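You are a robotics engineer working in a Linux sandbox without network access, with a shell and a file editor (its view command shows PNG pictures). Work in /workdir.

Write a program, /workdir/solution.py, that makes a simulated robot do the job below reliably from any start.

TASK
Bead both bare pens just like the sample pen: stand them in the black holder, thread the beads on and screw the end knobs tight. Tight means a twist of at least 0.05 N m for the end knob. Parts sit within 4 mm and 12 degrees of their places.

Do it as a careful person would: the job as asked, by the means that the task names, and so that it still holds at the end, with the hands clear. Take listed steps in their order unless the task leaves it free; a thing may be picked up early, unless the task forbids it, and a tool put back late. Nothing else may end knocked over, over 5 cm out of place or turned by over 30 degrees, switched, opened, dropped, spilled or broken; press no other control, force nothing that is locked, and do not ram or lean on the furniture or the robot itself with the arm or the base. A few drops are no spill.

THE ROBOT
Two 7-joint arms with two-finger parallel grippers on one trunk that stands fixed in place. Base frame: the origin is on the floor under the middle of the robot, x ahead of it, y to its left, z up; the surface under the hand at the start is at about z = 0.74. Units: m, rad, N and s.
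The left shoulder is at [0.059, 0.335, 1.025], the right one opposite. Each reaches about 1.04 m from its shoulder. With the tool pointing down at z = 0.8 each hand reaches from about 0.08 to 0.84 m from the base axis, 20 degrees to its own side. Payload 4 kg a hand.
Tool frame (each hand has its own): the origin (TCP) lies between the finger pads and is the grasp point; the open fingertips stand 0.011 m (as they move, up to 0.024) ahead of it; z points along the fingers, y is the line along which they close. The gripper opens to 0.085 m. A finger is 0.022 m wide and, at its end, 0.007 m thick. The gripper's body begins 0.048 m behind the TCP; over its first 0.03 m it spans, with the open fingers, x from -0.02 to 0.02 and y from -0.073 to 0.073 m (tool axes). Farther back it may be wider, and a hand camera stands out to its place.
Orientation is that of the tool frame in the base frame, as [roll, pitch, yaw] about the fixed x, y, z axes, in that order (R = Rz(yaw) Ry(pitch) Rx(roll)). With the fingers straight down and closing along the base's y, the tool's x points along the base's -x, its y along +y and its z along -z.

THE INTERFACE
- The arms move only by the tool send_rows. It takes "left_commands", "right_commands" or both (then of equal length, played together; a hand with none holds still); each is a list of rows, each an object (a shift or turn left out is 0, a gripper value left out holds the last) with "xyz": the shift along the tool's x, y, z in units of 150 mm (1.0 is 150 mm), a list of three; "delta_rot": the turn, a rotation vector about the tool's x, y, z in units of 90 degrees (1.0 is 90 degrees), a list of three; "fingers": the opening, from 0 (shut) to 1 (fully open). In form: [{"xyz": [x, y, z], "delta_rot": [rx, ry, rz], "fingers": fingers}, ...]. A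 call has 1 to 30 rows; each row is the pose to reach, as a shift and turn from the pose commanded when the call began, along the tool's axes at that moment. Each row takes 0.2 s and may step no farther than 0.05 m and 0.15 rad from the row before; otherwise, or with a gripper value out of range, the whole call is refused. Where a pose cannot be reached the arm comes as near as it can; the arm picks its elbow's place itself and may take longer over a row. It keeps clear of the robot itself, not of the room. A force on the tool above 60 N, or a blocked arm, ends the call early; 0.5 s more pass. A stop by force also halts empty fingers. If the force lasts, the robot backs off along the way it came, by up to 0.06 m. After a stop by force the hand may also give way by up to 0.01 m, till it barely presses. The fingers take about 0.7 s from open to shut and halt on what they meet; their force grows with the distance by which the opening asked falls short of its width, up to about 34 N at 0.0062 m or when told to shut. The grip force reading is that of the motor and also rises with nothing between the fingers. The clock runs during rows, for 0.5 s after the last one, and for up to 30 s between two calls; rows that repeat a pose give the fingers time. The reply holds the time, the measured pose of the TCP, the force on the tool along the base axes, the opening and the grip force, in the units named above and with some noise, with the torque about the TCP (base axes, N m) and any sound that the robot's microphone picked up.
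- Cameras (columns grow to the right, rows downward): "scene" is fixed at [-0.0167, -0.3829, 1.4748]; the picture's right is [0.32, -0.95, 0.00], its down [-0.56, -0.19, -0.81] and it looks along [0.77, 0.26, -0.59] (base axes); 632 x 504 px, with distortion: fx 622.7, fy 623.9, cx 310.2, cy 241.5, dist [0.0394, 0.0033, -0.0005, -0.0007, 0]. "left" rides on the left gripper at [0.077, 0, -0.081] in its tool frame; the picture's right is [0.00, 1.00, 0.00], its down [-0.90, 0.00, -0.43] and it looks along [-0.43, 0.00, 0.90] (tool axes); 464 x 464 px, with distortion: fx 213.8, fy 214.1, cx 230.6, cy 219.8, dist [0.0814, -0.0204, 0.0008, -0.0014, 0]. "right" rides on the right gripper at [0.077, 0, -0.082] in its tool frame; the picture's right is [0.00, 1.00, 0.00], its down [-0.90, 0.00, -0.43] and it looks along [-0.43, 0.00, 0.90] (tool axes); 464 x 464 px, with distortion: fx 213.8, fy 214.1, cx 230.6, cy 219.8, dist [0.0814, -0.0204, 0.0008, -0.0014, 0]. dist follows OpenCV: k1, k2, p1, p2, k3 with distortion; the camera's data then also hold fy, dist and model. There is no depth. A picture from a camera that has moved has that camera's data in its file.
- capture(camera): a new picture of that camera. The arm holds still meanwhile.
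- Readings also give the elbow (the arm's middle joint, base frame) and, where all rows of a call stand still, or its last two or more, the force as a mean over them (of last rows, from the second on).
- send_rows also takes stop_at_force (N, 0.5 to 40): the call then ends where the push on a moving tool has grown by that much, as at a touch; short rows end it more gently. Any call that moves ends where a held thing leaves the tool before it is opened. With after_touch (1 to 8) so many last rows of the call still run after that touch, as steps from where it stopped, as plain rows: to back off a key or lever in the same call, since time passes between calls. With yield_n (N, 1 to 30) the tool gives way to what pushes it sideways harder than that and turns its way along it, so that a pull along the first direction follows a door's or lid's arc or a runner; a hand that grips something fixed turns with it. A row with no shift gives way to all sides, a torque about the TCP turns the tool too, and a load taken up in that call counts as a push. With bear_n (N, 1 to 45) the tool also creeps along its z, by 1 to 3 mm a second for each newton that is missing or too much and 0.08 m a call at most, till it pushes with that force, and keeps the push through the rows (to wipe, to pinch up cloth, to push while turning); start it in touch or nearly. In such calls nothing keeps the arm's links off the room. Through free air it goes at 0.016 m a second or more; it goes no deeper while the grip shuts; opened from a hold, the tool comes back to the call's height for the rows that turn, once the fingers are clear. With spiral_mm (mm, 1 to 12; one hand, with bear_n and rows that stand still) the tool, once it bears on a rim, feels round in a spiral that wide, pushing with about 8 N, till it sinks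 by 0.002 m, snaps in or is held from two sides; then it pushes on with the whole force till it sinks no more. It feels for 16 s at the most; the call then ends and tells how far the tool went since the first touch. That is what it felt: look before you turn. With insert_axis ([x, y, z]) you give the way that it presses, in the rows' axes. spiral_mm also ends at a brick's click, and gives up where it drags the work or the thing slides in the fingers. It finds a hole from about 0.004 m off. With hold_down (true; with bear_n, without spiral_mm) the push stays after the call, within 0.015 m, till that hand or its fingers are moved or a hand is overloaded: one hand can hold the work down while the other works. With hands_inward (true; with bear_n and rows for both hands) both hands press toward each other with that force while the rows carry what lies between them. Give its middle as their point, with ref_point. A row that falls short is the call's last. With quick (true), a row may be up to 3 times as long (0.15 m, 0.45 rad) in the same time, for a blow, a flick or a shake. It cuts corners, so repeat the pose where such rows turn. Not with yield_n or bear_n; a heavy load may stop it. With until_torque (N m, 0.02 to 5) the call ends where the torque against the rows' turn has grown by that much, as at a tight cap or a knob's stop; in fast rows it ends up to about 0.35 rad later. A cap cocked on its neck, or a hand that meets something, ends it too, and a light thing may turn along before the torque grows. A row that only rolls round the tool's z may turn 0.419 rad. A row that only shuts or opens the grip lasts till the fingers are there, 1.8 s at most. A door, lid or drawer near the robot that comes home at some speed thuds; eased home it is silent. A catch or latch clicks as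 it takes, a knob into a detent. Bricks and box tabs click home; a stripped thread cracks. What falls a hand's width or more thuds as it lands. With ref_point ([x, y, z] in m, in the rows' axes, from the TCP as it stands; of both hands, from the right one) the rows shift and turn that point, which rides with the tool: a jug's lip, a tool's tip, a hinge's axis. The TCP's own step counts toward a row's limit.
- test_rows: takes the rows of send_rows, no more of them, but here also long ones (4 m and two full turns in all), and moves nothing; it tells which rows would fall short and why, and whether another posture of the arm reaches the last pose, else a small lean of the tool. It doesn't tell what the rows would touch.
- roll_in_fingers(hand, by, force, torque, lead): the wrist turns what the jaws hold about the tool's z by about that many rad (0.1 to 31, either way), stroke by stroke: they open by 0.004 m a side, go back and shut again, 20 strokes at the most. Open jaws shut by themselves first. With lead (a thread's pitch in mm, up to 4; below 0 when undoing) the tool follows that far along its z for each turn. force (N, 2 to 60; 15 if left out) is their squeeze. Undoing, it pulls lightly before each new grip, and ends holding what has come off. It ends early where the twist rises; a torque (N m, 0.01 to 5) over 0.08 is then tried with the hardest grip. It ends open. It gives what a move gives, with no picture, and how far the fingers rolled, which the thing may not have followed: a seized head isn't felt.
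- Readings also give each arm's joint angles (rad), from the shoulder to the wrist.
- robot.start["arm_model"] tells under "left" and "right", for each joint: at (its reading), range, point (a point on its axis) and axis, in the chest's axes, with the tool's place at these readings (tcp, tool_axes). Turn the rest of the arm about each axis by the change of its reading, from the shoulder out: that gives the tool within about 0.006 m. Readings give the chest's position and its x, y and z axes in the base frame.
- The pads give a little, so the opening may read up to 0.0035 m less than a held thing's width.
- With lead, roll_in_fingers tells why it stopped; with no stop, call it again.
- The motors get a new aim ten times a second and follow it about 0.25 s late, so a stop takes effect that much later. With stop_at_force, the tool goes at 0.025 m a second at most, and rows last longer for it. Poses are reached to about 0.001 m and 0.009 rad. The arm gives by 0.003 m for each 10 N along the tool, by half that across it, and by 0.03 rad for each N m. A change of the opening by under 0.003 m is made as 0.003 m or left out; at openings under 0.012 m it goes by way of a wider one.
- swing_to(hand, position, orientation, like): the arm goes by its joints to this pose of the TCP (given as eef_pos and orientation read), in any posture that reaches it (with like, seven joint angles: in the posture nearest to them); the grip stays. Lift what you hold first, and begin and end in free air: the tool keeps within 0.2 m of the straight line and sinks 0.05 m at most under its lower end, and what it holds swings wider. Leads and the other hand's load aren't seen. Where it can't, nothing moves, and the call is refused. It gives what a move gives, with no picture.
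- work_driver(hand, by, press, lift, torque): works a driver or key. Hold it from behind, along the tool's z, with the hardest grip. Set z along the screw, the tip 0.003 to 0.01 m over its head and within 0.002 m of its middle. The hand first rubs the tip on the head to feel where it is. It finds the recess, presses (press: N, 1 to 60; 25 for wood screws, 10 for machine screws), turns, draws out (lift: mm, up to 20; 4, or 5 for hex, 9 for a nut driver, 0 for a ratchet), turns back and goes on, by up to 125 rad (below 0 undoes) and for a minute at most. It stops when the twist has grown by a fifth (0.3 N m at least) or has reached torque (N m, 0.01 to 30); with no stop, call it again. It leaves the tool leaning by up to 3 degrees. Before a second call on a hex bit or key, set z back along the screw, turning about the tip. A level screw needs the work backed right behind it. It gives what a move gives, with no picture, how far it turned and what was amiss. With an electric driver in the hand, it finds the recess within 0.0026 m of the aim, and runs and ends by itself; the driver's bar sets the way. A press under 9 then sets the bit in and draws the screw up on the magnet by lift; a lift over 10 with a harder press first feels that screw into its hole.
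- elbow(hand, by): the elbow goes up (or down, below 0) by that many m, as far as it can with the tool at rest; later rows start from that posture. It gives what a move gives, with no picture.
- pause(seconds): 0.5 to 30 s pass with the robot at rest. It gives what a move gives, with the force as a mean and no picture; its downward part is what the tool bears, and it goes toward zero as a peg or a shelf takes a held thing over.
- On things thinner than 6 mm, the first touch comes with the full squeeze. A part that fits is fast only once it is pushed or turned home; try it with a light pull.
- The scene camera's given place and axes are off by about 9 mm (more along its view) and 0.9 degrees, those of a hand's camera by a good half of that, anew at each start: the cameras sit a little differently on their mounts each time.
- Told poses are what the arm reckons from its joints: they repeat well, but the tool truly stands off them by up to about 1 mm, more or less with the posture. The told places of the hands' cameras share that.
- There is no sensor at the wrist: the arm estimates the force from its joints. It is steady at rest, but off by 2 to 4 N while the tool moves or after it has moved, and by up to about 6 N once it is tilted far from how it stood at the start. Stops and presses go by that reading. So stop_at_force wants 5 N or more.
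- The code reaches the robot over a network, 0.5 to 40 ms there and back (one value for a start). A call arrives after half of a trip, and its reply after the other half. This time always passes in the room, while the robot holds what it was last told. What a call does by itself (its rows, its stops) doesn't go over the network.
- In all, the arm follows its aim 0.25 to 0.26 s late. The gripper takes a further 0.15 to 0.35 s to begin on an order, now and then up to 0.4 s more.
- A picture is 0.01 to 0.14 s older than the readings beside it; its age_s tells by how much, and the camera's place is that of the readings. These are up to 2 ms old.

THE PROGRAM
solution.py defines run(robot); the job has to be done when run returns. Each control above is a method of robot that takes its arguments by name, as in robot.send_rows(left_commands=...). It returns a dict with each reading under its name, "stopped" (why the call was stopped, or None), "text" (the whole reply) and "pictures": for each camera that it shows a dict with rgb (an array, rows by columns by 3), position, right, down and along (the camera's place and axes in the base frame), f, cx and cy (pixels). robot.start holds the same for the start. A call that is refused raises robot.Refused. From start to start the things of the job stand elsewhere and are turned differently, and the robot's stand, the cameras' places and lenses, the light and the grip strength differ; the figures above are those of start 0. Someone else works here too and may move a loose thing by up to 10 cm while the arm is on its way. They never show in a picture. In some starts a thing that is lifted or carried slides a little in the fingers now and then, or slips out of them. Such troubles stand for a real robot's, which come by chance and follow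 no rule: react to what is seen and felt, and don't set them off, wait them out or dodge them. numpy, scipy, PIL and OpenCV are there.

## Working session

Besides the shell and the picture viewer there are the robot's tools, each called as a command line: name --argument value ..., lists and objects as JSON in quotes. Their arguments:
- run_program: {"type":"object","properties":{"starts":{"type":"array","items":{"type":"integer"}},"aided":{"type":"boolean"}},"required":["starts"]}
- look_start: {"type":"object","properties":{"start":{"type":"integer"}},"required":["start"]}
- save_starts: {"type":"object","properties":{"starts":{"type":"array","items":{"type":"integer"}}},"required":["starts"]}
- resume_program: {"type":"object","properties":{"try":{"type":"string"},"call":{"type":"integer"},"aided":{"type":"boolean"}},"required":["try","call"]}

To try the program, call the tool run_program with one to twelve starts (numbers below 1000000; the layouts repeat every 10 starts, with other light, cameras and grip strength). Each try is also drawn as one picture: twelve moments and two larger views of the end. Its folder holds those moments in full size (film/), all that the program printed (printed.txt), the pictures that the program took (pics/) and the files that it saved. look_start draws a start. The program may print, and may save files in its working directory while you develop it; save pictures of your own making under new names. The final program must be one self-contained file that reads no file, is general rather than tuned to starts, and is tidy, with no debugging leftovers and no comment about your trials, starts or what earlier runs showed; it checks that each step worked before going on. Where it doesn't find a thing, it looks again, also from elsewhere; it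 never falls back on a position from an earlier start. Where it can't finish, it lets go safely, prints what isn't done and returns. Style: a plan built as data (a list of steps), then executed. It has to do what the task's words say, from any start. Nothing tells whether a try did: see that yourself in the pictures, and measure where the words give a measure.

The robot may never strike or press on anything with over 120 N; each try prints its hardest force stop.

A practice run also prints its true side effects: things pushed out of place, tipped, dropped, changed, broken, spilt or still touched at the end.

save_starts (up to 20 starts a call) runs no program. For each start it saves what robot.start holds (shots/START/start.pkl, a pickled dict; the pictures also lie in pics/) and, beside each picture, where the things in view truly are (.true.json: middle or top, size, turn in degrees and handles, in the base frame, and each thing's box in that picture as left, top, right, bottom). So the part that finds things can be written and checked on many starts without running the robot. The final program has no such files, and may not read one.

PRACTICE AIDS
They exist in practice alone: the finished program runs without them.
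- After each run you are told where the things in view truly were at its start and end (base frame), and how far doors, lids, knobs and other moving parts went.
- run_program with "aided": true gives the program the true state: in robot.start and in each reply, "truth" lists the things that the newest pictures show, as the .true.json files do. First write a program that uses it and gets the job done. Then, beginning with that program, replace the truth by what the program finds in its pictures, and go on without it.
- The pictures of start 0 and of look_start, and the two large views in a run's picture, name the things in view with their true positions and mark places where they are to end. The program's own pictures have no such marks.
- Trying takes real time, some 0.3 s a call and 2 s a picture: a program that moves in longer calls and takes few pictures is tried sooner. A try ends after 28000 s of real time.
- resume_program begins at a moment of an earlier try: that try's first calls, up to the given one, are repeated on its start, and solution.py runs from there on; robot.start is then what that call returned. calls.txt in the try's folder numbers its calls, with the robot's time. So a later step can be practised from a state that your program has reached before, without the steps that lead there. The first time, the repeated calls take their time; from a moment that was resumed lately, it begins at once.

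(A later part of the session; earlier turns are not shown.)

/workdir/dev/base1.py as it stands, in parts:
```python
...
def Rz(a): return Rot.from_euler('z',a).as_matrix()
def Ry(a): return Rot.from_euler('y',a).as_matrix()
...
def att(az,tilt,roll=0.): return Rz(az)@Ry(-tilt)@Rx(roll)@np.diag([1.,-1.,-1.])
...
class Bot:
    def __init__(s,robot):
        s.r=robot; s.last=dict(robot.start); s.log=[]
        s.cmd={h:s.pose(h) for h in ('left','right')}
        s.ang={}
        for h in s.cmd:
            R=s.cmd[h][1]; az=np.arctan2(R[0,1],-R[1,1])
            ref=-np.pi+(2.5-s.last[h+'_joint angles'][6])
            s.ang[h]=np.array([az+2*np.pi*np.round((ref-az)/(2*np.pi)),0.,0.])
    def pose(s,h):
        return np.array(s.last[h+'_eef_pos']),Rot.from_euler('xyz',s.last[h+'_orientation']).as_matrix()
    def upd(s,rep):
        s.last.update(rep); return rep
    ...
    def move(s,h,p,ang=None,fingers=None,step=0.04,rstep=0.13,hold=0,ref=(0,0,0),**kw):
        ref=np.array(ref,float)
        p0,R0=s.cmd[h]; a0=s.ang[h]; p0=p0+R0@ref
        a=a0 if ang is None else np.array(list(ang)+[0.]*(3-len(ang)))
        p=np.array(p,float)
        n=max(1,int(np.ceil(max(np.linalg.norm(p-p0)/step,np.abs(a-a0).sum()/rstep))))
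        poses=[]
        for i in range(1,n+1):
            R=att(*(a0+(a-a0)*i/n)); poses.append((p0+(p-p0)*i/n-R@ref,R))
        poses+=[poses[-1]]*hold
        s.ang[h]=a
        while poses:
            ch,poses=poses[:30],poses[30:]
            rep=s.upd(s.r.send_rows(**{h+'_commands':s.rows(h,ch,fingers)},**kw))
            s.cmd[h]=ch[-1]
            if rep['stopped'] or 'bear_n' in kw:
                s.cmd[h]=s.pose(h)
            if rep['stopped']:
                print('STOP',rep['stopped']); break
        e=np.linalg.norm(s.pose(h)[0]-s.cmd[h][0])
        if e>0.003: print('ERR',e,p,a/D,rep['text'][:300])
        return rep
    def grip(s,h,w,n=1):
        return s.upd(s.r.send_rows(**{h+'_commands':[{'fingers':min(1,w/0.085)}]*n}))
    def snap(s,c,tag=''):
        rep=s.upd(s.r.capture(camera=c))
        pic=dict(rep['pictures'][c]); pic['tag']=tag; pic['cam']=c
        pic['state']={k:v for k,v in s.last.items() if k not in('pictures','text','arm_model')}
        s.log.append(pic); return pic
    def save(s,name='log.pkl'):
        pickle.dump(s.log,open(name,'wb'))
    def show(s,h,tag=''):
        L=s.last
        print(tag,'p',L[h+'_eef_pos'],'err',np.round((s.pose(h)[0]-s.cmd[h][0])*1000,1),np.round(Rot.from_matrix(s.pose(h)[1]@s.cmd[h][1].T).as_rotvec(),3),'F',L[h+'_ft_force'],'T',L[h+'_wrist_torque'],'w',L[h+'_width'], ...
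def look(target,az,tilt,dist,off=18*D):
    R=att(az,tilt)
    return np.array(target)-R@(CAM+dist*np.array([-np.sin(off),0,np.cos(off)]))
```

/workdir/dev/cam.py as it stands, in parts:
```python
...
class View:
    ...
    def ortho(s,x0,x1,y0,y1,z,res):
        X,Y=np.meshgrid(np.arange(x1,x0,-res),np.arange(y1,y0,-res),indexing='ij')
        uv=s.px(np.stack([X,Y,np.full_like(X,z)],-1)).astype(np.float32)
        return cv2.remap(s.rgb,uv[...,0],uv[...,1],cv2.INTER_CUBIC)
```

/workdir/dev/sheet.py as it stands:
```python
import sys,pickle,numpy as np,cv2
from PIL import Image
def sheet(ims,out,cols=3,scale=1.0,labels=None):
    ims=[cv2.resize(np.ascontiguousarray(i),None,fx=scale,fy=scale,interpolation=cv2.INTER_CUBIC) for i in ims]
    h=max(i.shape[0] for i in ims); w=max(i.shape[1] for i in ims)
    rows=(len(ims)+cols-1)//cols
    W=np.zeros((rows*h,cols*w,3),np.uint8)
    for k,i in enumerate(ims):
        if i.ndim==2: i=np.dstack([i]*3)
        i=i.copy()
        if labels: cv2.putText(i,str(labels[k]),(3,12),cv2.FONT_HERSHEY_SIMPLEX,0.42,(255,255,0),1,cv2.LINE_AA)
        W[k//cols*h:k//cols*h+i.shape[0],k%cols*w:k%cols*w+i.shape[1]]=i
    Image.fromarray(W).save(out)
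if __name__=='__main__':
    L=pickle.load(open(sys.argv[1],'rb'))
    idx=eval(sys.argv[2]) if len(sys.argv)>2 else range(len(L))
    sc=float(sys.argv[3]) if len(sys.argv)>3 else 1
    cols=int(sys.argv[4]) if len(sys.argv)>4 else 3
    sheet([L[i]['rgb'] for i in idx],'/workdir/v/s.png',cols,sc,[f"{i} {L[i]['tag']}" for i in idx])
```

View /workdir/v/s.png

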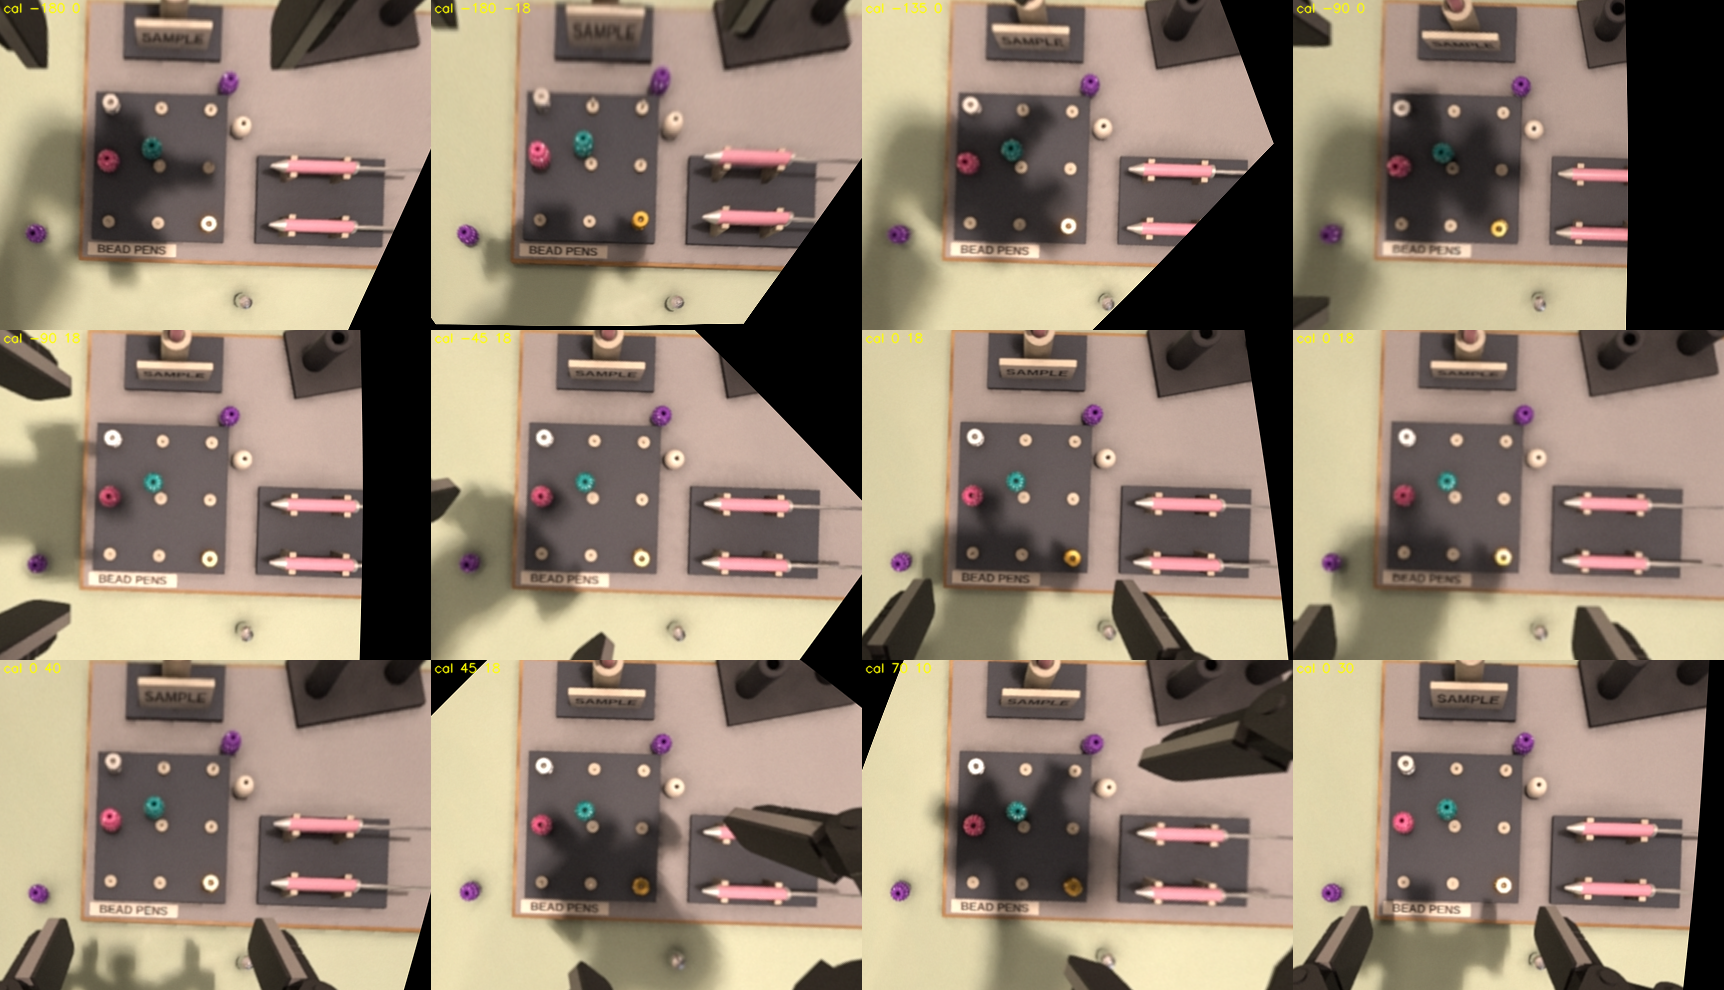

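```bash
cd /workdir; cat >> dev/cam.py <<'EOF'
def grid(im,x1,y1,res,st=0.01):
    im=im.copy()
    for x in np.arange(np.floor(x1/st)*st,x1-(im.shape[0]-1)*res,-st):
        r=int(round((x1-x)/res)); im[r,::4]=(255,255,0); cv2.putText(im,'%d'%round(x*1000),(0,r),0,0.35,(255,0,0))
    for y in np.arange(np.floor(y1/st)*st,y1-(im.shape[1]-1)*res,-st):
        r=int(round((y1-y)/res)); im[::4,r]=(255,255,0); cv2.putText(im,'%d'%round(y*1000),(r,10),0,0.35,(255,0,0))
    return im
EOF
python3 -c "
import sys; sys.path.insert(0,'dev')
from sheet import *; from cam import *
L=pickle.load(open('runs/003_start0/log.pkl','rb'))
L2=pickle.load(open('runs/002_start0/log.pkl','rb'))
cal=np.load('dev/cal_l0.npy')*np.array([1,1,0,1,1,1])
a=grid(View(L2[2],cal).ortho(0.60,0.70,-0.10,0.09,0.772,0.0002),0.70,0.09,0.0002)
b=grid(View(L[8],cal).ortho(0.78,0.88,-0.10,0.09,0.792,0.0002),0.88,0.09,0.0002)
sheet([a,b],'v/s.png',2,1)
"
```

```text
(no output)
```

View /workdir/v/s.png

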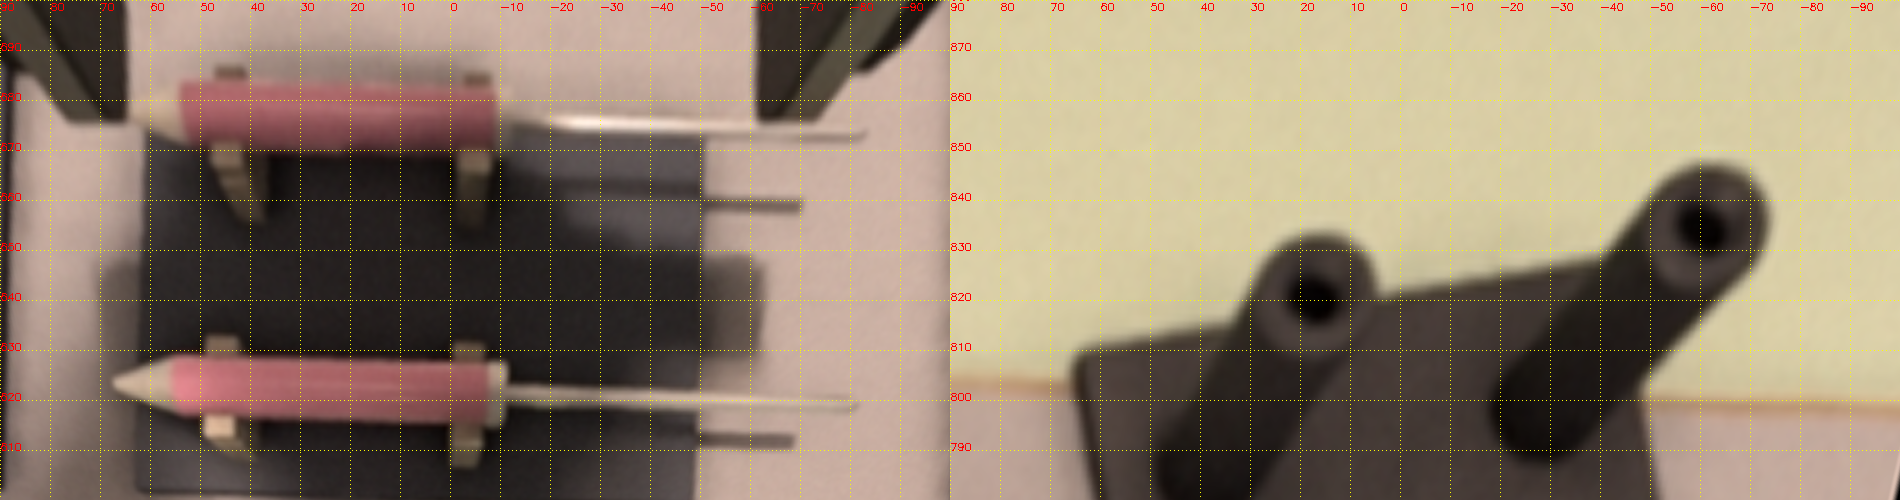

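```bash
cd /workdir; python3 - <<'EOF'
s=open('dev/base1.py').read()
s=s.replace("ref=-np.pi+(2.5-s.last[h+'_joint angles'][6])","q=s.last[h+'_joint angles']; ref=(-1 if h=='left' else 1)*(q[6]+0.3)")
s=s.replace("s.ang[h]=np.array([az+2*np.pi*np.round((ref-az)/(2*np.pi)),0.,0.])","s.ang[h]=np.array([az+2*np.pi*np.round((ref-az)/(2*np.pi)),np.arctan2(R[2,0],-R[2,2]),0.])")
s=s.replace("print('ERR',e,p,a/D,rep['text'][:300])","print('ERR',e,p,a/D)")
s=s.replace("def grip(s,h,w,n=1):","""def extra(s,rep):
        print('  TXT',[l for l in rep['text'].split('\\n') if not l.startswith(('left_','right_','chest','left joints','right joints'))])
    def tr(s,*names):
        for t in s.last.get('truth',[]):
            if any(n in t['name'] for n in names): print('   ',t['name'],t['centre'],t['yaw'],t['tilt'])
    def grip(s,h,w,n=1):""")
open('dev/base1.py','w').write(s)
EOF
cat > dev/e3.py <<'EOF'
def run(robot):
    b=Bot(robot); h='right'
    T=[0.672,-0.188,0.753]
    for az,tilt,d in [(180,0,.26),(180,-18,.26),(135,0,.24),(90,0,.26),(90,18,.24),(45,18,.26),(0,18,.24),(0,18,.32),(0,40,.28),(-45,18,.26),(-70,10,.25)]:
        b.move(h,look(T,az*D,tilt*D,d),(az*D,tilt*D),hold=1); b.snap(h,f'cal {az} {tilt}')
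    u=np.array([0.035,0.999,0]); G=(0,0,0.014)
    for c,sock in (([0.6215,-0.008,0.772],[0.823,0.0144,0.792]),([0.6755,-0.009,0.772],[0.837,-0.0644,0.792])):
        g=np.array(c)+u*0.022
        b.move(h,g+[0,0,0.10],(-92*D,-30*D),ref=G,fingers=0.032,hold=1); b.show(h,'above'); b.snap(h,'above')
        b.move(h,g,ref=G,stop_at_force=8); b.show(h,'at'); b.snap(h,'at'); b.snap('scene')
        b.grip(h,0); b.show(h,'shut'); b.snap(h,'shut')
        b.move(h,g+[0,0,0.13],ref=G,step=0.02); b.snap(h,'up')
        S=np.array(sock)
        b.move(h,S+[0,0,0.053+0.02],(20*D,60*D),ref=G,hold=1); b.show(h,'over'); b.snap(h,'over'); b.tr('pen'); b.snap('scene'); b.tr('pen')
        for z in (0.0,-0.01,-0.02,-0.03,-0.035,-0.04,-0.045):
            r=b.move(h,S+[0,0,0.053+z],ref=G,stop_at_force=10,hold=1); b.show(h,f'in {z}')
            if r['stopped']: b.extra(r); break
        b.snap(h,'in'); b.tr('pen')
        r=b.grip(h,0.03); b.extra(r); b.snap(h,'open'); b.tr('pen')
        p,R=b.pose(h); b.move(h,p-R[:,2]*0.06); b.snap(h,'back'); b.snap('scene'); b.tr('pen')
        b.move(h,p-R[:,2]*0.06+[-0.06,0,0.1])
    b.save()
EOF
cat dev/base1.py dev/e3.py > solution.py
```

```text
(no output)
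```

run_program --starts '[0]' --aided true

```text
start 0: the program ran to its end; ended at 83 s after 74 calls; force stops 0; side effects: none; picture: runs/004_start0/film.png
truly, at the start (base frame, m): pen holder middle [0.83, -0.025, 0.77], turned 100.0 degrees; bare pen middle [0.621, -0.008, 0.772], turned -2.0 degrees; purple rhinestone bead middle [0.765, 0.101, 0.756], turned 57.0 degrees; silver spacer middle [0.741, 0.217, 0.761], turned 178.0 degrees; pearl bead middle [0.653, -0.175, 0.761], turned 165.0 degrees; gold spacer middle [0.625, 0.122, 0.761], turned 178.0 degrees; teal rhinestone bead middle [0.611, -0.325, 0.748], turned 110.0 degrees; bare pen middle [0.675, -0.009, 0.772], turned -2.0 degrees; purple rhinestone bead middle [0.616, 0.296, 0.748], turned -53.0 degrees; silver spacer middle [0.727, -0.239, 0.761], turned 178.0 degrees; pearl bead middle [0.722, 0.088, 0.756], turned 131.0 degrees; gold spacer middle [0.671, -0.237, 0.761], turned 178.0 degrees; teal rhinestone bead middle [0.698, 0.177, 0.761], turned 93.0 degrees; end knob middle [0.687, -0.14, 0.761], turned 134.0 degrees; end knob middle [0.546, 0.083, 0.748], turned -150.0 degrees; pink rhinestone bead middle [0.684, 0.218, 0.765], turned 178.0 degrees
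truly, at the end (base frame, m): pen holder middle [0.83, -0.025, 0.77], turned 100.0 degrees; bare pen middle [0.62, -0.021, 0.773], turned -2.0 degrees; purple rhinestone bead middle [0.765, 0.101, 0.756], turned 57.0 degrees; silver spacer middle [0.741, 0.217, 0.761], turned 178.0 degrees; pearl bead middle [0.653, -0.175, 0.761], turned 165.0 degrees; gold spacer middle [0.625, 0.122, 0.761], turned 178.0 degrees; teal rhinestone bead middle [0.611, -0.325, 0.748], turned 110.0 degrees; bare pen middle [0.725, 0.037, 0.754], turned 33.0 degrees; purple rhinestone bead middle [0.616, 0.296, 0.748], turned -53.0 degrees; silver spacer middle [0.727, -0.239, 0.761], turned 178.0 degrees; pearl bead middle [0.722, 0.088, 0.756], turned 131.0 degrees; gold spacer middle [0.671, -0.237, 0.761], turned 178.0 degrees; teal rhinestone bead middle [0.698, 0.177, 0.761], turned 93.0 degrees; end knob middle [0.687, -0.14, 0.761], turned 134.0 degrees; end knob middle [0.546, 0.083, 0.748], turned -150.0 degrees; pen rest middle [0.648, 0.007, 0.76], turned -92.0 degrees
RR 0.16053415302175503 [ 0.837  -0.0644  0.845 ] [20. 60.  0.]
in 0.0 p [0.6979, 0.0141, 0.9033] err [-127.7   82.6   51.3] [ 0.631  1.273 -1.354] F [2.2, -4.4, -0.9] T [0.67, 0.26, 0.07] w 0.0108 33.5 q [0.463, 1.309, 1.606, 0.126, -1.824, 1.813, -1.656]
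ERR 0.1698241318779464 [ 0.837  -0.0644  0.835 ] [20. 60.  0.]
in -0.01 p [0.6951, 0.0229, 0.9007] err [-130.5   91.4   58.7] [ 0.629  1.274 -1.355] F [-1.1, -2.4, 0.3] T [0.31, -0.16, 0.01] w 0.0108 34.2 q [0.454, 1.312, 1.595, 0.075, -1.826, 1.801, -1.695]
ERR 0.1798038321256902 [ 0.837  -0.0644  0.825 ] [20. 60.  0.]
in -0.02 p [0.6921, 0.032, 0.8983] err [-133.5  100.5   66.3] [ 0.629  1.274 -1.355] F [2.2, -3.7, 0.5] T [0.6, 0.46, 0.16] w 0.0108 34.1 q [0.452, 1.316, 1.59, 0.04, -1.829, 1.789, -1.728]
ERR 0.1896040568932625 [ 0.837  -0.0644  0.815 ] [20. 60.  0.]
in -0.03 p [0.6891, 0.0414, 0.8943] err [-136.5  109.9   72.3] [ 0.631  1.273 -1.354] F [1.1, -2.1, 0.3] T [0.16, 0.2, 0.12] w 0.0108 33.6 q [0.473, 1.321, 1.587, 0.058, -1.82, 1.782, -1.73]
ERR 0.1945029590183954 [ 0.837  -0.0644  0.81  ] [20. 60.  0.]
in -0.035 p [0.6877, 0.0455, 0.8932] err [-137.9  114.    76.2] [ 0.631  1.273 -1.354] F [-0.4, -2.2, 1.3] T [0.14, -0.14, 0.02] w 0.0108 34.0 q [0.478, 1.323, 1.585, 0.058, -1.819, 1.778, -1.735]
ERR 0.19994765810898288 [ 0.837  -0.0644  0.805 ] [20. 60.  0.]
in -0.04 p [0.6859, 0.0501, 0.8919] err [-139.7  118.6   79.9] [ 0.631  1.273 -1.354] F [-0.3, -1.6, 0.4] T [0.12, -0.19, 0.03] w 0.0108 33.7 q [0.482, 1.325, 1.581, 0.047, -1.817, 1.773, -1.745]
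ERR 0.2050980889205974 [ 0.837  -0.0644  0.8   ] [20. 60.  0.]
in -0.045 p [0.6845, 0.0546, 0.8906] err [-141.1  123.1   83.6] [ 0.631  1.273 -1.354] F [-1.1, -1.1, 0.6] T [0.07, -0.24, 0.03] w 0.0108 33.2 q [0.485, 1.326, 1.58, 0.044, -1.815, 1.768, -1.754]
    pen holder [0.83, -0.025, 0.77] 100.0 0
    bare pen [0.62, -0.021, 0.773] -2.0 89
    bare pen [0.69, 0.037, 0.883] -69.0 74
    pen rest [0.648, 0.007, 0.76] -92.0 0
  TXT ['clock: 80.3', 'heard: thud']
    pen holder [0.83, -0.025, 0.77] 100.0 0
    bare pen [0.62, -0.021, 0.773] -2.0 89
    bare pen [0.725, 0.037, 0.754] 33.0 90
    pen rest [0.648, 0.007, 0.76] -92.0 0
ERR 0.05867432286654584 [0.68838371 0.04065403 0.94882061] [20. 60.  0.]
    pen holder [0.83, -0.025, 0.77] 100.0 0
    bare pen [0.62, -0.021, 0.773] -2.0 89
    bare pen [0.725, 0.037, 0.754] 33.0 90
    pen rest [0.648, 0.007, 0.76] -92.0 0
ERR 0.15703414171577643 [0.62838371 0.04065403 1.04882061] [20. 60.  0.]
```

```bash
cd /workdir; head -22 runs/004_start0/printed.txt | cut -c1-250; python3 dev/sheet.py runs/004_start0/log.pkl "[10,11,12,13,14,15,16,17]" 0.7 4
```

```text
above p [0.6226, 0.0067, 0.8841] err [ 0.6 -0.3 -0. ] [-0.001  0.003 -0.002] F [1.0, -2.9, 1.0] T [0.19, 0.2, 0.13] w 0.032 0.2 q [0.18, 0.859, -0.269, 1.237, -0.363, 0.897, -1.742]
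at p [0.6216, 0.0071, 0.7833] err [-0.4  0.1 -0.8] [-0.001  0.005 -0.001] F [2.4, -0.2, 0.1] T [-0.11, 0.32, 0.29] w 0.032 0.0 q [0.169, 1.007, -0.284, 1.3, -0.391, 0.712, -1.632]
shut p [0.6217, 0.0071, 0.7835] err [-0.3  0.1 -0.6] [-0.001  0.005 -0.001] F [1.9, 0.0, -0.1] T [-0.09, 0.27, 0.23] w 0.0108 33.8 q [0.171, 1.007, -0.284, 1.3, -0.391, 0.712, -1.632]
STOP stopped in row 5 (right hand): the held thing left the tool; the commanded pose is now the measured one
over p [0.8117, 0.0108, 0.8713] err [ 0.1  0.5 -0.7] [-0.002 -0.003 -0.004] F [0.4, -1.9, 1.8] T [-0.02, 0.31, 0.41] w 0.0 27.5 q [0.686, 1.004, 0.403, 1.445, 0.223, -0.318, -0.559]
    pen holder [0.83, -0.025, 0.77] 100.0 0
    bare pen [0.621, -0.021, 0.773] -2.0 89
    bare pen [0.676, -0.009, 0.772] -1.0 90
    sample pen [0.826, 0.157, 0.833] -92.0 1
    pen holder [0.83, -0.025, 0.77] 100.0 0
    bare pen [0.621, -0.021, 0.773] -2.0 89
    bare pen [0.676, -0.009, 0.772] -1.0 90
    sample pen [0.826, 0.157, 0.833] -92.0 1
in 0.0 p [0.8116, 0.0106, 0.8526] err [-0.   0.3  0.6] [-0.002 -0.003 -0.004] F [0.3, -2.4, 3.8] T [-0.07, 0.37, 0.5] w 0.0 27.6 q [0.691, 1.04, 0.414, 1.445, 0.201, -0.349, -0.555]
in -0.01 p [0.8116, 0.0105, 0.8415] err [-0.   0.2 -0.5] [-0.002 -0.003 -0.004] F [2.0, -1.4, 3.2] T [-0.15, 0.62, 0.42] w 0.0 27.2 q [0.695, 1.061, 0.419, 1.443, 0.187, -0.365, -0.553]
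in -0.02 p [0.8119, 0.0104, 0.8315] err [ 0.3  0.1 -0.5] [-0.002 -0.003 -0.004] F [1.7, -3.0, 3.3] T [-0.12, 0.52, 0.64] w 0.0 27.4 q [0.696, 1.082, 0.424, 1.442, 0.175, -0.382, -0.552]
in -0.03 p [0.8117, 0.0106, 0.8222] err [0.1 0.3 0.2] [-0.002 -0.003 -0.004] F [1.2, -1.2, 1.5] T [-0.13, 0.37, 0.34] w 0.0 27.2 q [0.698, 1.101, 0.428, 1.438, 0.162, -0.394, -0.548]
in -0.035 p [0.8117, 0.0102, 0.8169] err [ 0.1 -0.1 -0.1] [-0.002 -0.003 -0.004] F [0.9, -2.4, 1.8] T [-0.02, 0.27, 0.43] w 0.0 27.3 q [0.7, 1.112, 0.429, 1.436, 0.155, -0.403, -0.548]
in -0.04 p [0.8116, 0.0102, 0.8121] err [-0.  -0.1  0.1] [-0.002 -0.003 -0.004] F [1.0, -2.5, 2.7] T [-0.1, 0.36, 0.49] w 0.0 27.5 q [0.7, 1.122, 0.431, 1.435, 0.15, -0.408, -0.546]
ERR 0.004364316861186561 [0.823  0.0144 0.8   ] [20. 60.  0.]
in -0.045 p [0.8122, 0.0098, 0.8113] err [ 0.6 -0.5  4.3] [ 0.    -0.007 -0.004] F [-0.3, -4.1, 8.4] T [-0.12, 0.45, 0.52] w 0.0 27.4 q [0.7, 1.126, 0.433, 1.435, 0.145, -0.419, -0.545]
    pen holder [0.83, -0.025, 0.77] 100.0 0
```

View /workdir/v/s.png

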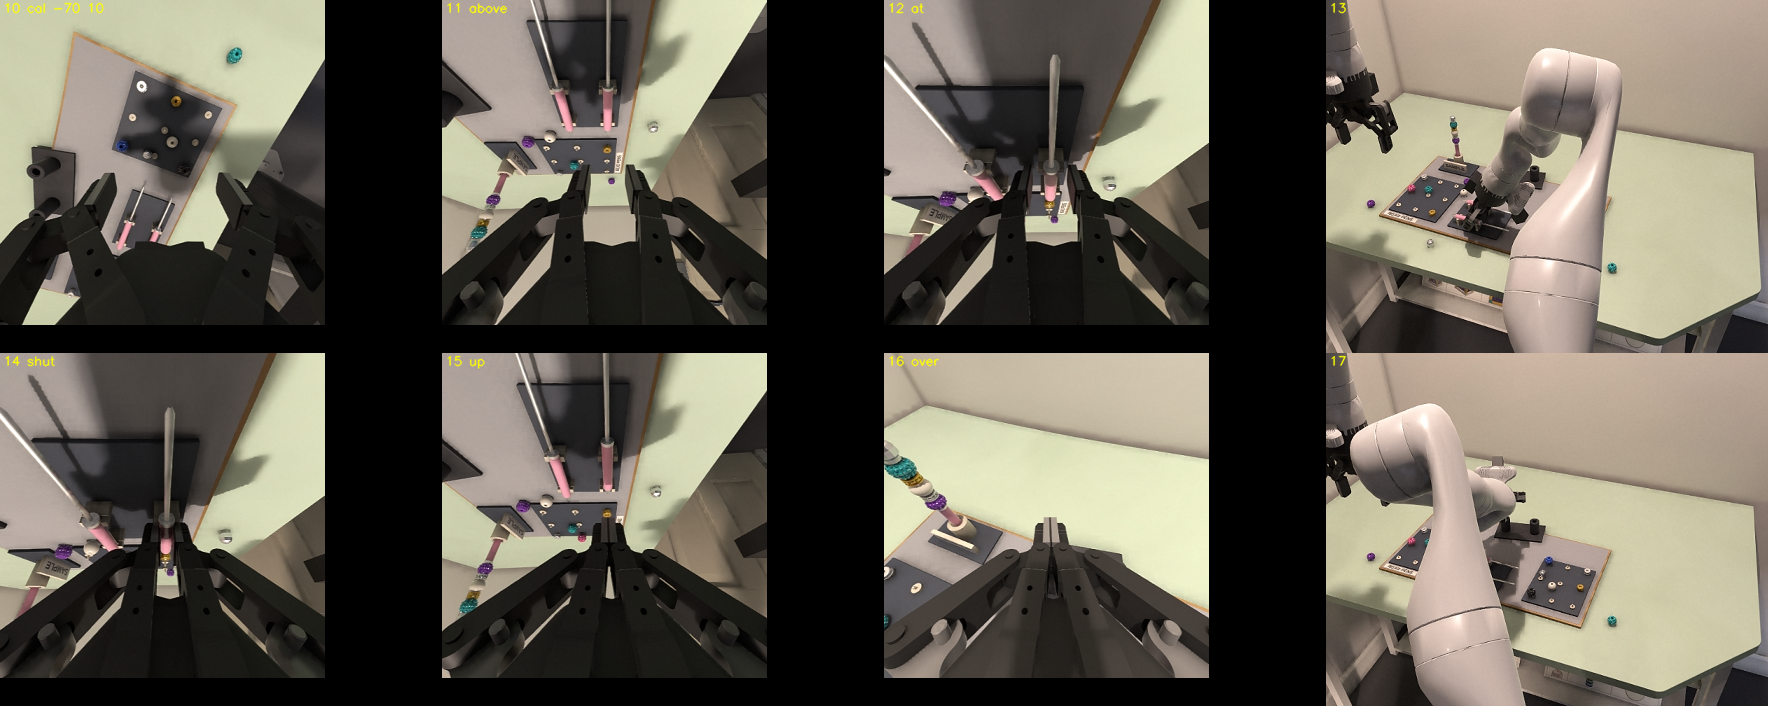

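```bash
cd /workdir; cat > dev/kin.py <<'EOF'
UPPER,FORE,HAND=0.4208,0.3143,0.3095
LIMIT=np.array([3.054,2.199,3.054,2.53,3.054,2.042,3.054])
def chain(q,side):
    """Frames of upper arm, forearm and hand; side is +1 for the left arm, -1 for the right."""
    A=Rz(-side*q[0])@Ry(q[1])@Rz(side*q[2]); B=A@Ry(q[3])@Rz(side*q[4]); C=B@Ry(q[5])@Rz(side*q[6])
    return A,B,C
def fk(q,side):
    A,B,C=chain(q,side); S=np.array([0.06,0.335*side,1.025])
    E=S+UPPER*A[:,2]; W=E+FORE*B[:,2]
    return E,W,W+HAND*C[:,2],C
def postures(p,R,side,swivels=np.radians(np.arange(-30,61,10))):
    S=np.array([0.06,0.335*side,1.025]); W=p-HAND*R[:,2]; d=np.linalg.norm(W-S); n=(W-S)/d
    if d>UPPER+FORE-0.002 or d<0.3: return []
    a=(UPPER**2-FORE**2+d*d)/(2*d); r=np.sqrt(UPPER**2-a*a)
    up=np.array([0,0,1.])-n*n[2]; up/=np.linalg.norm(up); out=side*np.cross(up,n)
    res=[]
    for sw in swivels:
        E=S+a*n+r*(np.cos(sw)*up+np.sin(sw)*out); u=(E-S)/UPPER; f=(W-E)/FORE
        q1,q2=np.arctan2(u[1],u[0]),np.arccos(u[2]); M=Rz(q1)@Ry(q2); g=M.T@f
        q3,q4=np.arctan2(g[1],g[0]),np.arccos(np.clip(g[2],-1,1)); M=M@Rz(q3)@Ry(q4); N=M.T@R@FLANGE.T
        for s in (1,-1):
            q5,q6,q7=np.arctan2(s*N[1,2],s*N[0,2]),s*np.arccos(np.clip(N[2,2],-1,1)),np.arctan2(s*N[2,1],-s*N[2,0])
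            res.append((sw,np.array([-side*q1,q2,side*q3,q4,side*q5,q6,side*q7])))
    return res
FLANGE=Rz(np.pi)
EOF
python3 - <<'EOF'
import pickle
exec(open('/workdir/dev/base1.py').read()); exec(open('/workdir/dev/kin.py').read())
np.set_printoptions(precision=3,suppress=True,linewidth=160)
L=pickle.load(open('/workdir/runs/004_start0/log.pkl','rb'))
for i in (0,11,16):
  st=L[i]['state']
  for h,side in (('left',1),('right',-1)):
    q=np.array(st[h+'_joint angles']); E,W,T,C=fk(q,side); R=Rot.from_euler('xyz',st[h+'_orientation']).as_matrix()
    print(h,E-st[h+'_elbow'],T-st[h+'_eef_pos'],Rot.from_matrix(C.T@R).as_rotvec())
print(q)
for sw,qq in postures(np.array(st['right_eef_pos']),R,-1): print(round(sw/D),qq)
EOF
```

```text
left [ 0.005 -0.002 -0.002] [ 0.009  0.003 -0.005] [-0.003 -0.     3.141]
right [ 0.004  0.003 -0.005] [ 0.007  0.    -0.01 ] [ 0.001 -0.002 -3.141]
left [ 0.005 -0.002 -0.002] [ 0.009  0.003 -0.005] [-0.003 -0.     3.141]
right [-0.001  0.001 -0.001] [ 0.003 -0.005 -0.002] [-0.001 -0.002  3.142]
left [ 0.005 -0.002 -0.002] [ 0.009  0.003 -0.005] [-0.003 -0.     3.141]
right [-0.005 -0.001  0.002] [-0.002 -0.006  0.005] [ 0.001 -0.001  3.141]
[ 0.686  1.004  0.403  1.445  0.223 -0.318 -0.559]
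-30 [ 0.795  1.069  0.607  1.425 -2.685  0.354  2.196]
-30 [ 0.795  1.069  0.607  1.425  0.456 -0.354 -0.945]
-20 [ 0.697  1.022  0.413  1.425 -2.926  0.31   2.574]
-20 [ 0.697  1.022  0.413  1.425  0.216 -0.31  -0.568]
-10 [0.588 0.992 0.209 1.425 3.061 0.301 3.006]
-10 [ 0.588  0.992  0.209  1.425 -0.08  -0.301 -0.135]
0 [ 0.473  0.982 -0.     1.425  2.788  0.33  -2.867]
0 [ 0.473  0.982 -0.     1.425 -0.354 -0.33   0.275]
10 [ 0.358  0.992 -0.209  1.425  2.592  0.387 -2.533]
10 [ 0.358  0.992 -0.209  1.425 -0.55  -0.387  0.609]
20 [ 0.249  1.022 -0.413  1.425  2.473  0.462 -2.274]
20 [ 0.249  1.022 -0.413  1.425 -0.669 -0.462  0.867]
30 [ 0.151  1.069 -0.607  1.425  2.41   0.546 -2.069]
30 [ 0.151  1.069 -0.607  1.425 -0.732 -0.546  1.073]
40 [ 0.068  1.131 -0.79   1.425  2.384  0.634 -1.897]
40 [ 0.068  1.131 -0.79   1.425 -0.758 -0.634  1.244]
50 [ 0.001  1.205 -0.962  1.425  2.384  0.723 -1.747]
50 [ 0.001  1.205 -0.962  1.425 -0.758 -0.723  1.394]
60 [-0.051  1.289 -1.123  1.425  2.402  0.811 -1.611]
60 [-0.051  1.289 -1.123  1.425 -0.739 -0.811  1.531]
```

```bash
cd /workdir; sed -i 's/^FLANGE=Rz(np.pi)/FLANGE=np.eye(3)/' dev/kin.py; cat >> dev/kin.py <<'EOF'
def best(p,R,side):
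    c=[(0.5*(sw-0.2)**2+0.15*q[4]**2+0.03*q[6]**2+20*np.sum(np.maximum(0,np.abs(q)-LIMIT+0.3)**2),q) for sw,q in postures(p,R,side)]
    return min(c,key=lambda x:x[0]) if c else (1e9,None)
def swing(s,h,p,ang,ref=(0,0,0)):
    a=np.array(list(ang)+[0.]*(3-len(ang))); R=att(*a); p=np.array(p,float)-R@np.array(ref,float)
    c,q=best(p,R,1 if h=='left' else -1)
    t=s.last['clock']; t0=time.time()
    rep=s.upd(s.r.swing_to(hand=h,position=list(p),orientation=list(Rot.from_matrix(R).as_euler('xyz')),like=list(q)))
    s.cmd[h]=(p,R); s.ang[h]=a
    print('swing',round(c,2),np.round(q,2),np.round(s.last[h+'_joint angles'],2),round(s.last['clock']-t,1),round(time.time()-t0,1),rep['stopped'])
    if rep['stopped']: s.cmd[h]=s.pose(h)
    return rep
Bot.swing=swing
EOF
cat > dev/e4.py <<'EOF'
def run(robot):
    b=Bot(robot); h='right'
    u=np.array([0.035,0.999,0]); G=(0,0,0.014)
    for x,sock in ((0.6215,[0.823,0.0144,0.792]),(0.6755,[0.837,-0.0644,0.792])):
        for attempt in range(3):
            r=b.swing(h,[x,0.0,0.95],(-92*D,-30*D),ref=G); b.extra(r); b.snap(h,'high')
            c=np.array(min([t for t in b.last['truth'] if t['name']=='bare pen'],key=lambda t:abs(t['centre'][0]-x))['centre'])
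            g=c+u*0.022
            b.move(h,g+[0,0,0.03],(-92*D,-30*D),ref=G,fingers=0.028,hold=1)
            b.move(h,g,ref=G,stop_at_force=8); b.show(h,'at')
            b.grip(h,0); b.show(h,'shut')
            r=b.move(h,g+[0,0,0.03],ref=G,step=0.01); b.snap(h,'up'); b.tr('bare')
            if not r['stopped']: r=b.move(h,g+[0,0,0.17],ref=G); b.snap(h,'up'); b.tr('bare')
            if not r['stopped']: break
            b.move(h,g+[0,0,0.17],ref=G,fingers=0.028)
        S=np.array(sock)
        b.swing(h,S+[-0.05,0,0.17],(20*D,60*D),ref=G)
        b.move(h,S+[0,0,0.053+0.02],(20*D,60*D),ref=G,hold=1); b.show(h,'over'); b.snap(h,'over'); b.tr('bare','holder')
        for z in (0.0,-0.01,-0.02,-0.03,-0.035,-0.04):
            r=b.move(h,S+[0,0,0.053+z],ref=G,stop_at_force=10,hold=1); b.show(h,f'in {z}')
            if r['stopped']: b.extra(r); break
        b.snap(h,'in'); b.tr('bare','holder')
        r=b.grip(h,0.03); b.extra(r); b.snap(h,'open'); b.tr('bare','holder')
        p,R=b.pose(h); b.move(h,p-R[:,2]*0.06); b.snap(h,'back'); b.snap('scene'); b.tr('bare','holder')
        b.move(h,p-R[:,2]*0.06+[-0.06,0,0.12])
    b.save()
EOF
cat dev/base1.py dev/kin.py dev/e4.py > solution.py
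```

```text
(no output)
```

run_program --starts '[0]' --aided true

```text
start 0: the program crashed; ended at 16 s after 10 calls; force stops 0; side effects: pn pen is still touched; picture: runs/005_start0/film.png
truly, at the start (base frame, m): pen holder middle [0.83, -0.025, 0.77], turned 100.0 degrees; bare pen middle [0.621, -0.008, 0.772], turned -2.0 degrees; purple rhinestone bead middle [0.765, 0.101, 0.756], turned 57.0 degrees; silver spacer middle [0.741, 0.217, 0.761], turned 178.0 degrees; pearl bead middle [0.653, -0.175, 0.761], turned 165.0 degrees; gold spacer middle [0.625, 0.122, 0.761], turned 178.0 degrees; teal rhinestone bead middle [0.611, -0.325, 0.748], turned 110.0 degrees; bare pen middle [0.675, -0.009, 0.772], turned -2.0 degrees; purple rhinestone bead middle [0.616, 0.296, 0.748], turned -53.0 degrees; silver spacer middle [0.727, -0.239, 0.761], turned 178.0 degrees; pearl bead middle [0.722, 0.088, 0.756], turned 131.0 degrees; gold spacer middle [0.671, -0.237, 0.761], turned 178.0 degrees; teal rhinestone bead middle [0.698, 0.177, 0.761], turned 93.0 degrees; end knob middle [0.687, -0.14, 0.761], turned 134.0 degrees; end knob middle [0.546, 0.083, 0.748], turned -150.0 degrees; pink rhinestone bead middle [0.684, 0.218, 0.765], turned 178.0 degrees
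truly, at the end (base frame, m): pen holder middle [0.83, -0.025, 0.77], turned 100.0 degrees; bare pen middle [0.62, -0.007, 0.943], turned 75.0 degrees; purple rhinestone bead middle [0.765, 0.101, 0.756], turned 57.0 degrees; silver spacer middle [0.741, 0.217, 0.761], turned 178.0 degrees; pearl bead middle [0.653, -0.175, 0.761], turned 165.0 degrees; gold spacer middle [0.625, 0.122, 0.761], turned 178.0 degrees; teal rhinestone bead middle [0.611, -0.325, 0.748], turned 110.0 degrees; bare pen middle [0.676, -0.009, 0.772], turned -1.0 degrees; purple rhinestone bead middle [0.616, 0.296, 0.748], turned -53.0 degrees; silver spacer middle [0.727, -0.239, 0.761], turned 178.0 degrees; pearl bead middle [0.722, 0.088, 0.756], turned 131.0 degrees; gold spacer middle [0.671, -0.237, 0.761], turned 178.0 degrees; teal rhinestone bead middle [0.698, 0.177, 0.761], turned 93.0 degrees; end knob middle [0.687, -0.14, 0.761], turned 134.0 degrees; end knob middle [0.546, 0.083, 0.748], turned -150.0 degrees; pen rest middle [0.648, 0.006, 0.76], turned -92.0 degrees
swing 0.06 [ 0.07  0.78 -0.47  1.16 -0.17  1.04  1.22] [ 0.52  0.77  0.47  1.18  2.25 -1.26  1.64] 8.8 3.8 None
  TXT ['clock: 8.8']
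at p [0.6215, 0.0067, 0.7835] err [-0.  -0.3 -0.6] [-0.001  0.003  0.003] F [2.0, -1.3, 0.6] T [0.07, 0.28, 0.2] w 0.0281 0.0 q [0.51, 1.002, 0.377, 1.316, 2.087, -0.972, 1.895]
shut p [0.6215, 0.0066, 0.7834] err [-0.  -0.4 -0.7] [-0.001  0.003  0.003] F [2.0, -1.2, 0.6] T [0.04, 0.28, 0.2] w 0.0108 34.0 q [0.51, 1.002, 0.377, 1.316, 2.087, -0.972, 1.895]
    bare pen [0.621, -0.008, 0.803] 78.0 90
    bare pen [0.676, -0.009, 0.772] -1.0 90
    bare pen [0.62, -0.007, 0.943] 76.0 90
    bare pen [0.676, -0.009, 0.772] -1.0 90
Traceback (most recent call last):
  File "solution.py", line 125, in run
    b.swing(h,S+[-0.05,0,0.17],(20*D,60*D),ref=G)
    ~~~~~~~^^^^^^^^^^^^^^^^^^^^^^^^^^^^^^^^^^^^^^
  File "solution.py", line 103, in swing
    rep=s.upd(s.r.swing_to(hand=h,position=list(p),orientation=list(Rot.from_matrix(R).as_euler('xyz')),like=list(q)))
              ~~~~~~~~~~~~^^^^^^^^^^^^^^^^^^^^^^^^^^^^^^^^^^^^^^^^^^^^^^^^^^^^^^^^^^^^^^^^^^^^^^^^^^^^^^^^^^^^^^^^^^^
Refused: it found no way there; nothing moved
```

```bash
cd /workdir; sed -i 's/^FLANGE=np.eye(3)/FLANGE=Rz(np.pi)/' dev/kin.py; cat dev/base1.py dev/kin.py dev/e4.py > solution.py
```

```text
(no output)
```

run_program --starts '[0]' --aided true

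```text
start 0: the program crashed; ended at 20 s after 10 calls; force stops 0; side effects: pn pen is still touched; picture: runs/006_start0/film.png
truly, at the start (base frame, m): pen holder middle [0.83, -0.025, 0.77], turned 100.0 degrees; bare pen middle [0.621, -0.008, 0.772], turned -2.0 degrees; purple rhinestone bead middle [0.765, 0.101, 0.756], turned 57.0 degrees; silver spacer middle [0.741, 0.217, 0.761], turned 178.0 degrees; pearl bead middle [0.653, -0.175, 0.761], turned 165.0 degrees; gold spacer middle [0.625, 0.122, 0.761], turned 178.0 degrees; teal rhinestone bead middle [0.611, -0.325, 0.748], turned 110.0 degrees; bare pen middle [0.675, -0.009, 0.772], turned -2.0 degrees; purple rhinestone bead middle [0.616, 0.296, 0.748], turned -53.0 degrees; silver spacer middle [0.727, -0.239, 0.761], turned 178.0 degrees; pearl bead middle [0.722, 0.088, 0.756], turned 131.0 degrees; gold spacer middle [0.671, -0.237, 0.761], turned 178.0 degrees; teal rhinestone bead middle [0.698, 0.177, 0.761], turned 93.0 degrees; end knob middle [0.687, -0.14, 0.761], turned 134.0 degrees; end knob middle [0.546, 0.083, 0.748], turned -150.0 degrees; pink rhinestone bead middle [0.684, 0.218, 0.765], turned 178.0 degrees
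truly, at the end (base frame, m): pen holder middle [0.83, -0.025, 0.77], turned 100.0 degrees; bare pen middle [0.62, -0.007, 0.943], turned -24.0 degrees; purple rhinestone bead middle [0.765, 0.101, 0.756], turned 57.0 degrees; silver spacer middle [0.741, 0.217, 0.761], turned 178.0 degrees; pearl bead middle [0.653, -0.175, 0.761], turned 165.0 degrees; gold spacer middle [0.625, 0.122, 0.761], turned 178.0 degrees; teal rhinestone bead middle [0.611, -0.325, 0.748], turned 110.0 degrees; bare pen middle [0.676, -0.009, 0.772], turned -1.0 degrees; purple rhinestone bead middle [0.616, 0.296, 0.748], turned -53.0 degrees; silver spacer middle [0.727, -0.239, 0.761], turned 178.0 degrees; pearl bead middle [0.722, 0.088, 0.756], turned 131.0 degrees; gold spacer middle [0.671, -0.237, 0.761], turned 178.0 degrees; teal rhinestone bead middle [0.698, 0.177, 0.761], turned 93.0 degrees; end knob middle [0.687, -0.14, 0.761], turned 134.0 degrees; end knob middle [0.546, 0.083, 0.748], turned -150.0 degrees; pen rest middle [0.649, 0.006, 0.76], turned -92.0 degrees
swing 0.12 [ 0.18  0.76 -0.24  1.16 -0.37  1.06 -1.8 ] [ 0.18  0.76 -0.23  1.17 -0.37  1.06 -1.78] 12.6 5.0 None
  TXT ['clock: 12.6']
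at p [0.6217, 0.0067, 0.7838] err [ 0.2 -0.3 -0.3] [-0.002 -0.     0.003] F [0.8, -1.3, 2.1] T [-0.07, 0.17, 0.11] w 0.0281 0.0 q [0.185, 1.002, -0.253, 1.304, -0.429, 0.717, -1.6]
shut p [0.6217, 0.0067, 0.7838] err [ 0.2 -0.3 -0.3] [-0.002 -0.     0.003] F [0.4, -1.2, 2.2] T [-0.09, 0.16, 0.1] w 0.0108 34.0 q [0.185, 1.002, -0.253, 1.304, -0.429, 0.717, -1.602]
    bare pen [0.621, -0.008, 0.803] -7.0 90
    bare pen [0.676, -0.009, 0.772] -1.0 90
    bare pen [0.62, -0.007, 0.943] -78.0 90
    bare pen [0.676, -0.009, 0.772] -1.0 90
Traceback (most recent call last):
  File "solution.py", line 125, in run
    b.swing(h,S+[-0.05,0,0.17],(20*D,60*D),ref=G)
    ~~~~~~~^^^^^^^^^^^^^^^^^^^^^^^^^^^^^^^^^^^^^^
  File "solution.py", line 103, in swing
    rep=s.upd(s.r.swing_to(hand=h,position=list(p),orientation=list(Rot.from_matrix(R).as_euler('xyz')),like=list(q)))
              ~~~~~~~~~~~~^^^^^^^^^^^^^^^^^^^^^^^^^^^^^^^^^^^^^^^^^^^^^^^^^^^^^^^^^^^^^^^^^^^^^^^^^^^^^^^^^^^^^^^^^^^
Refused: it found no way there; nothing moved
```

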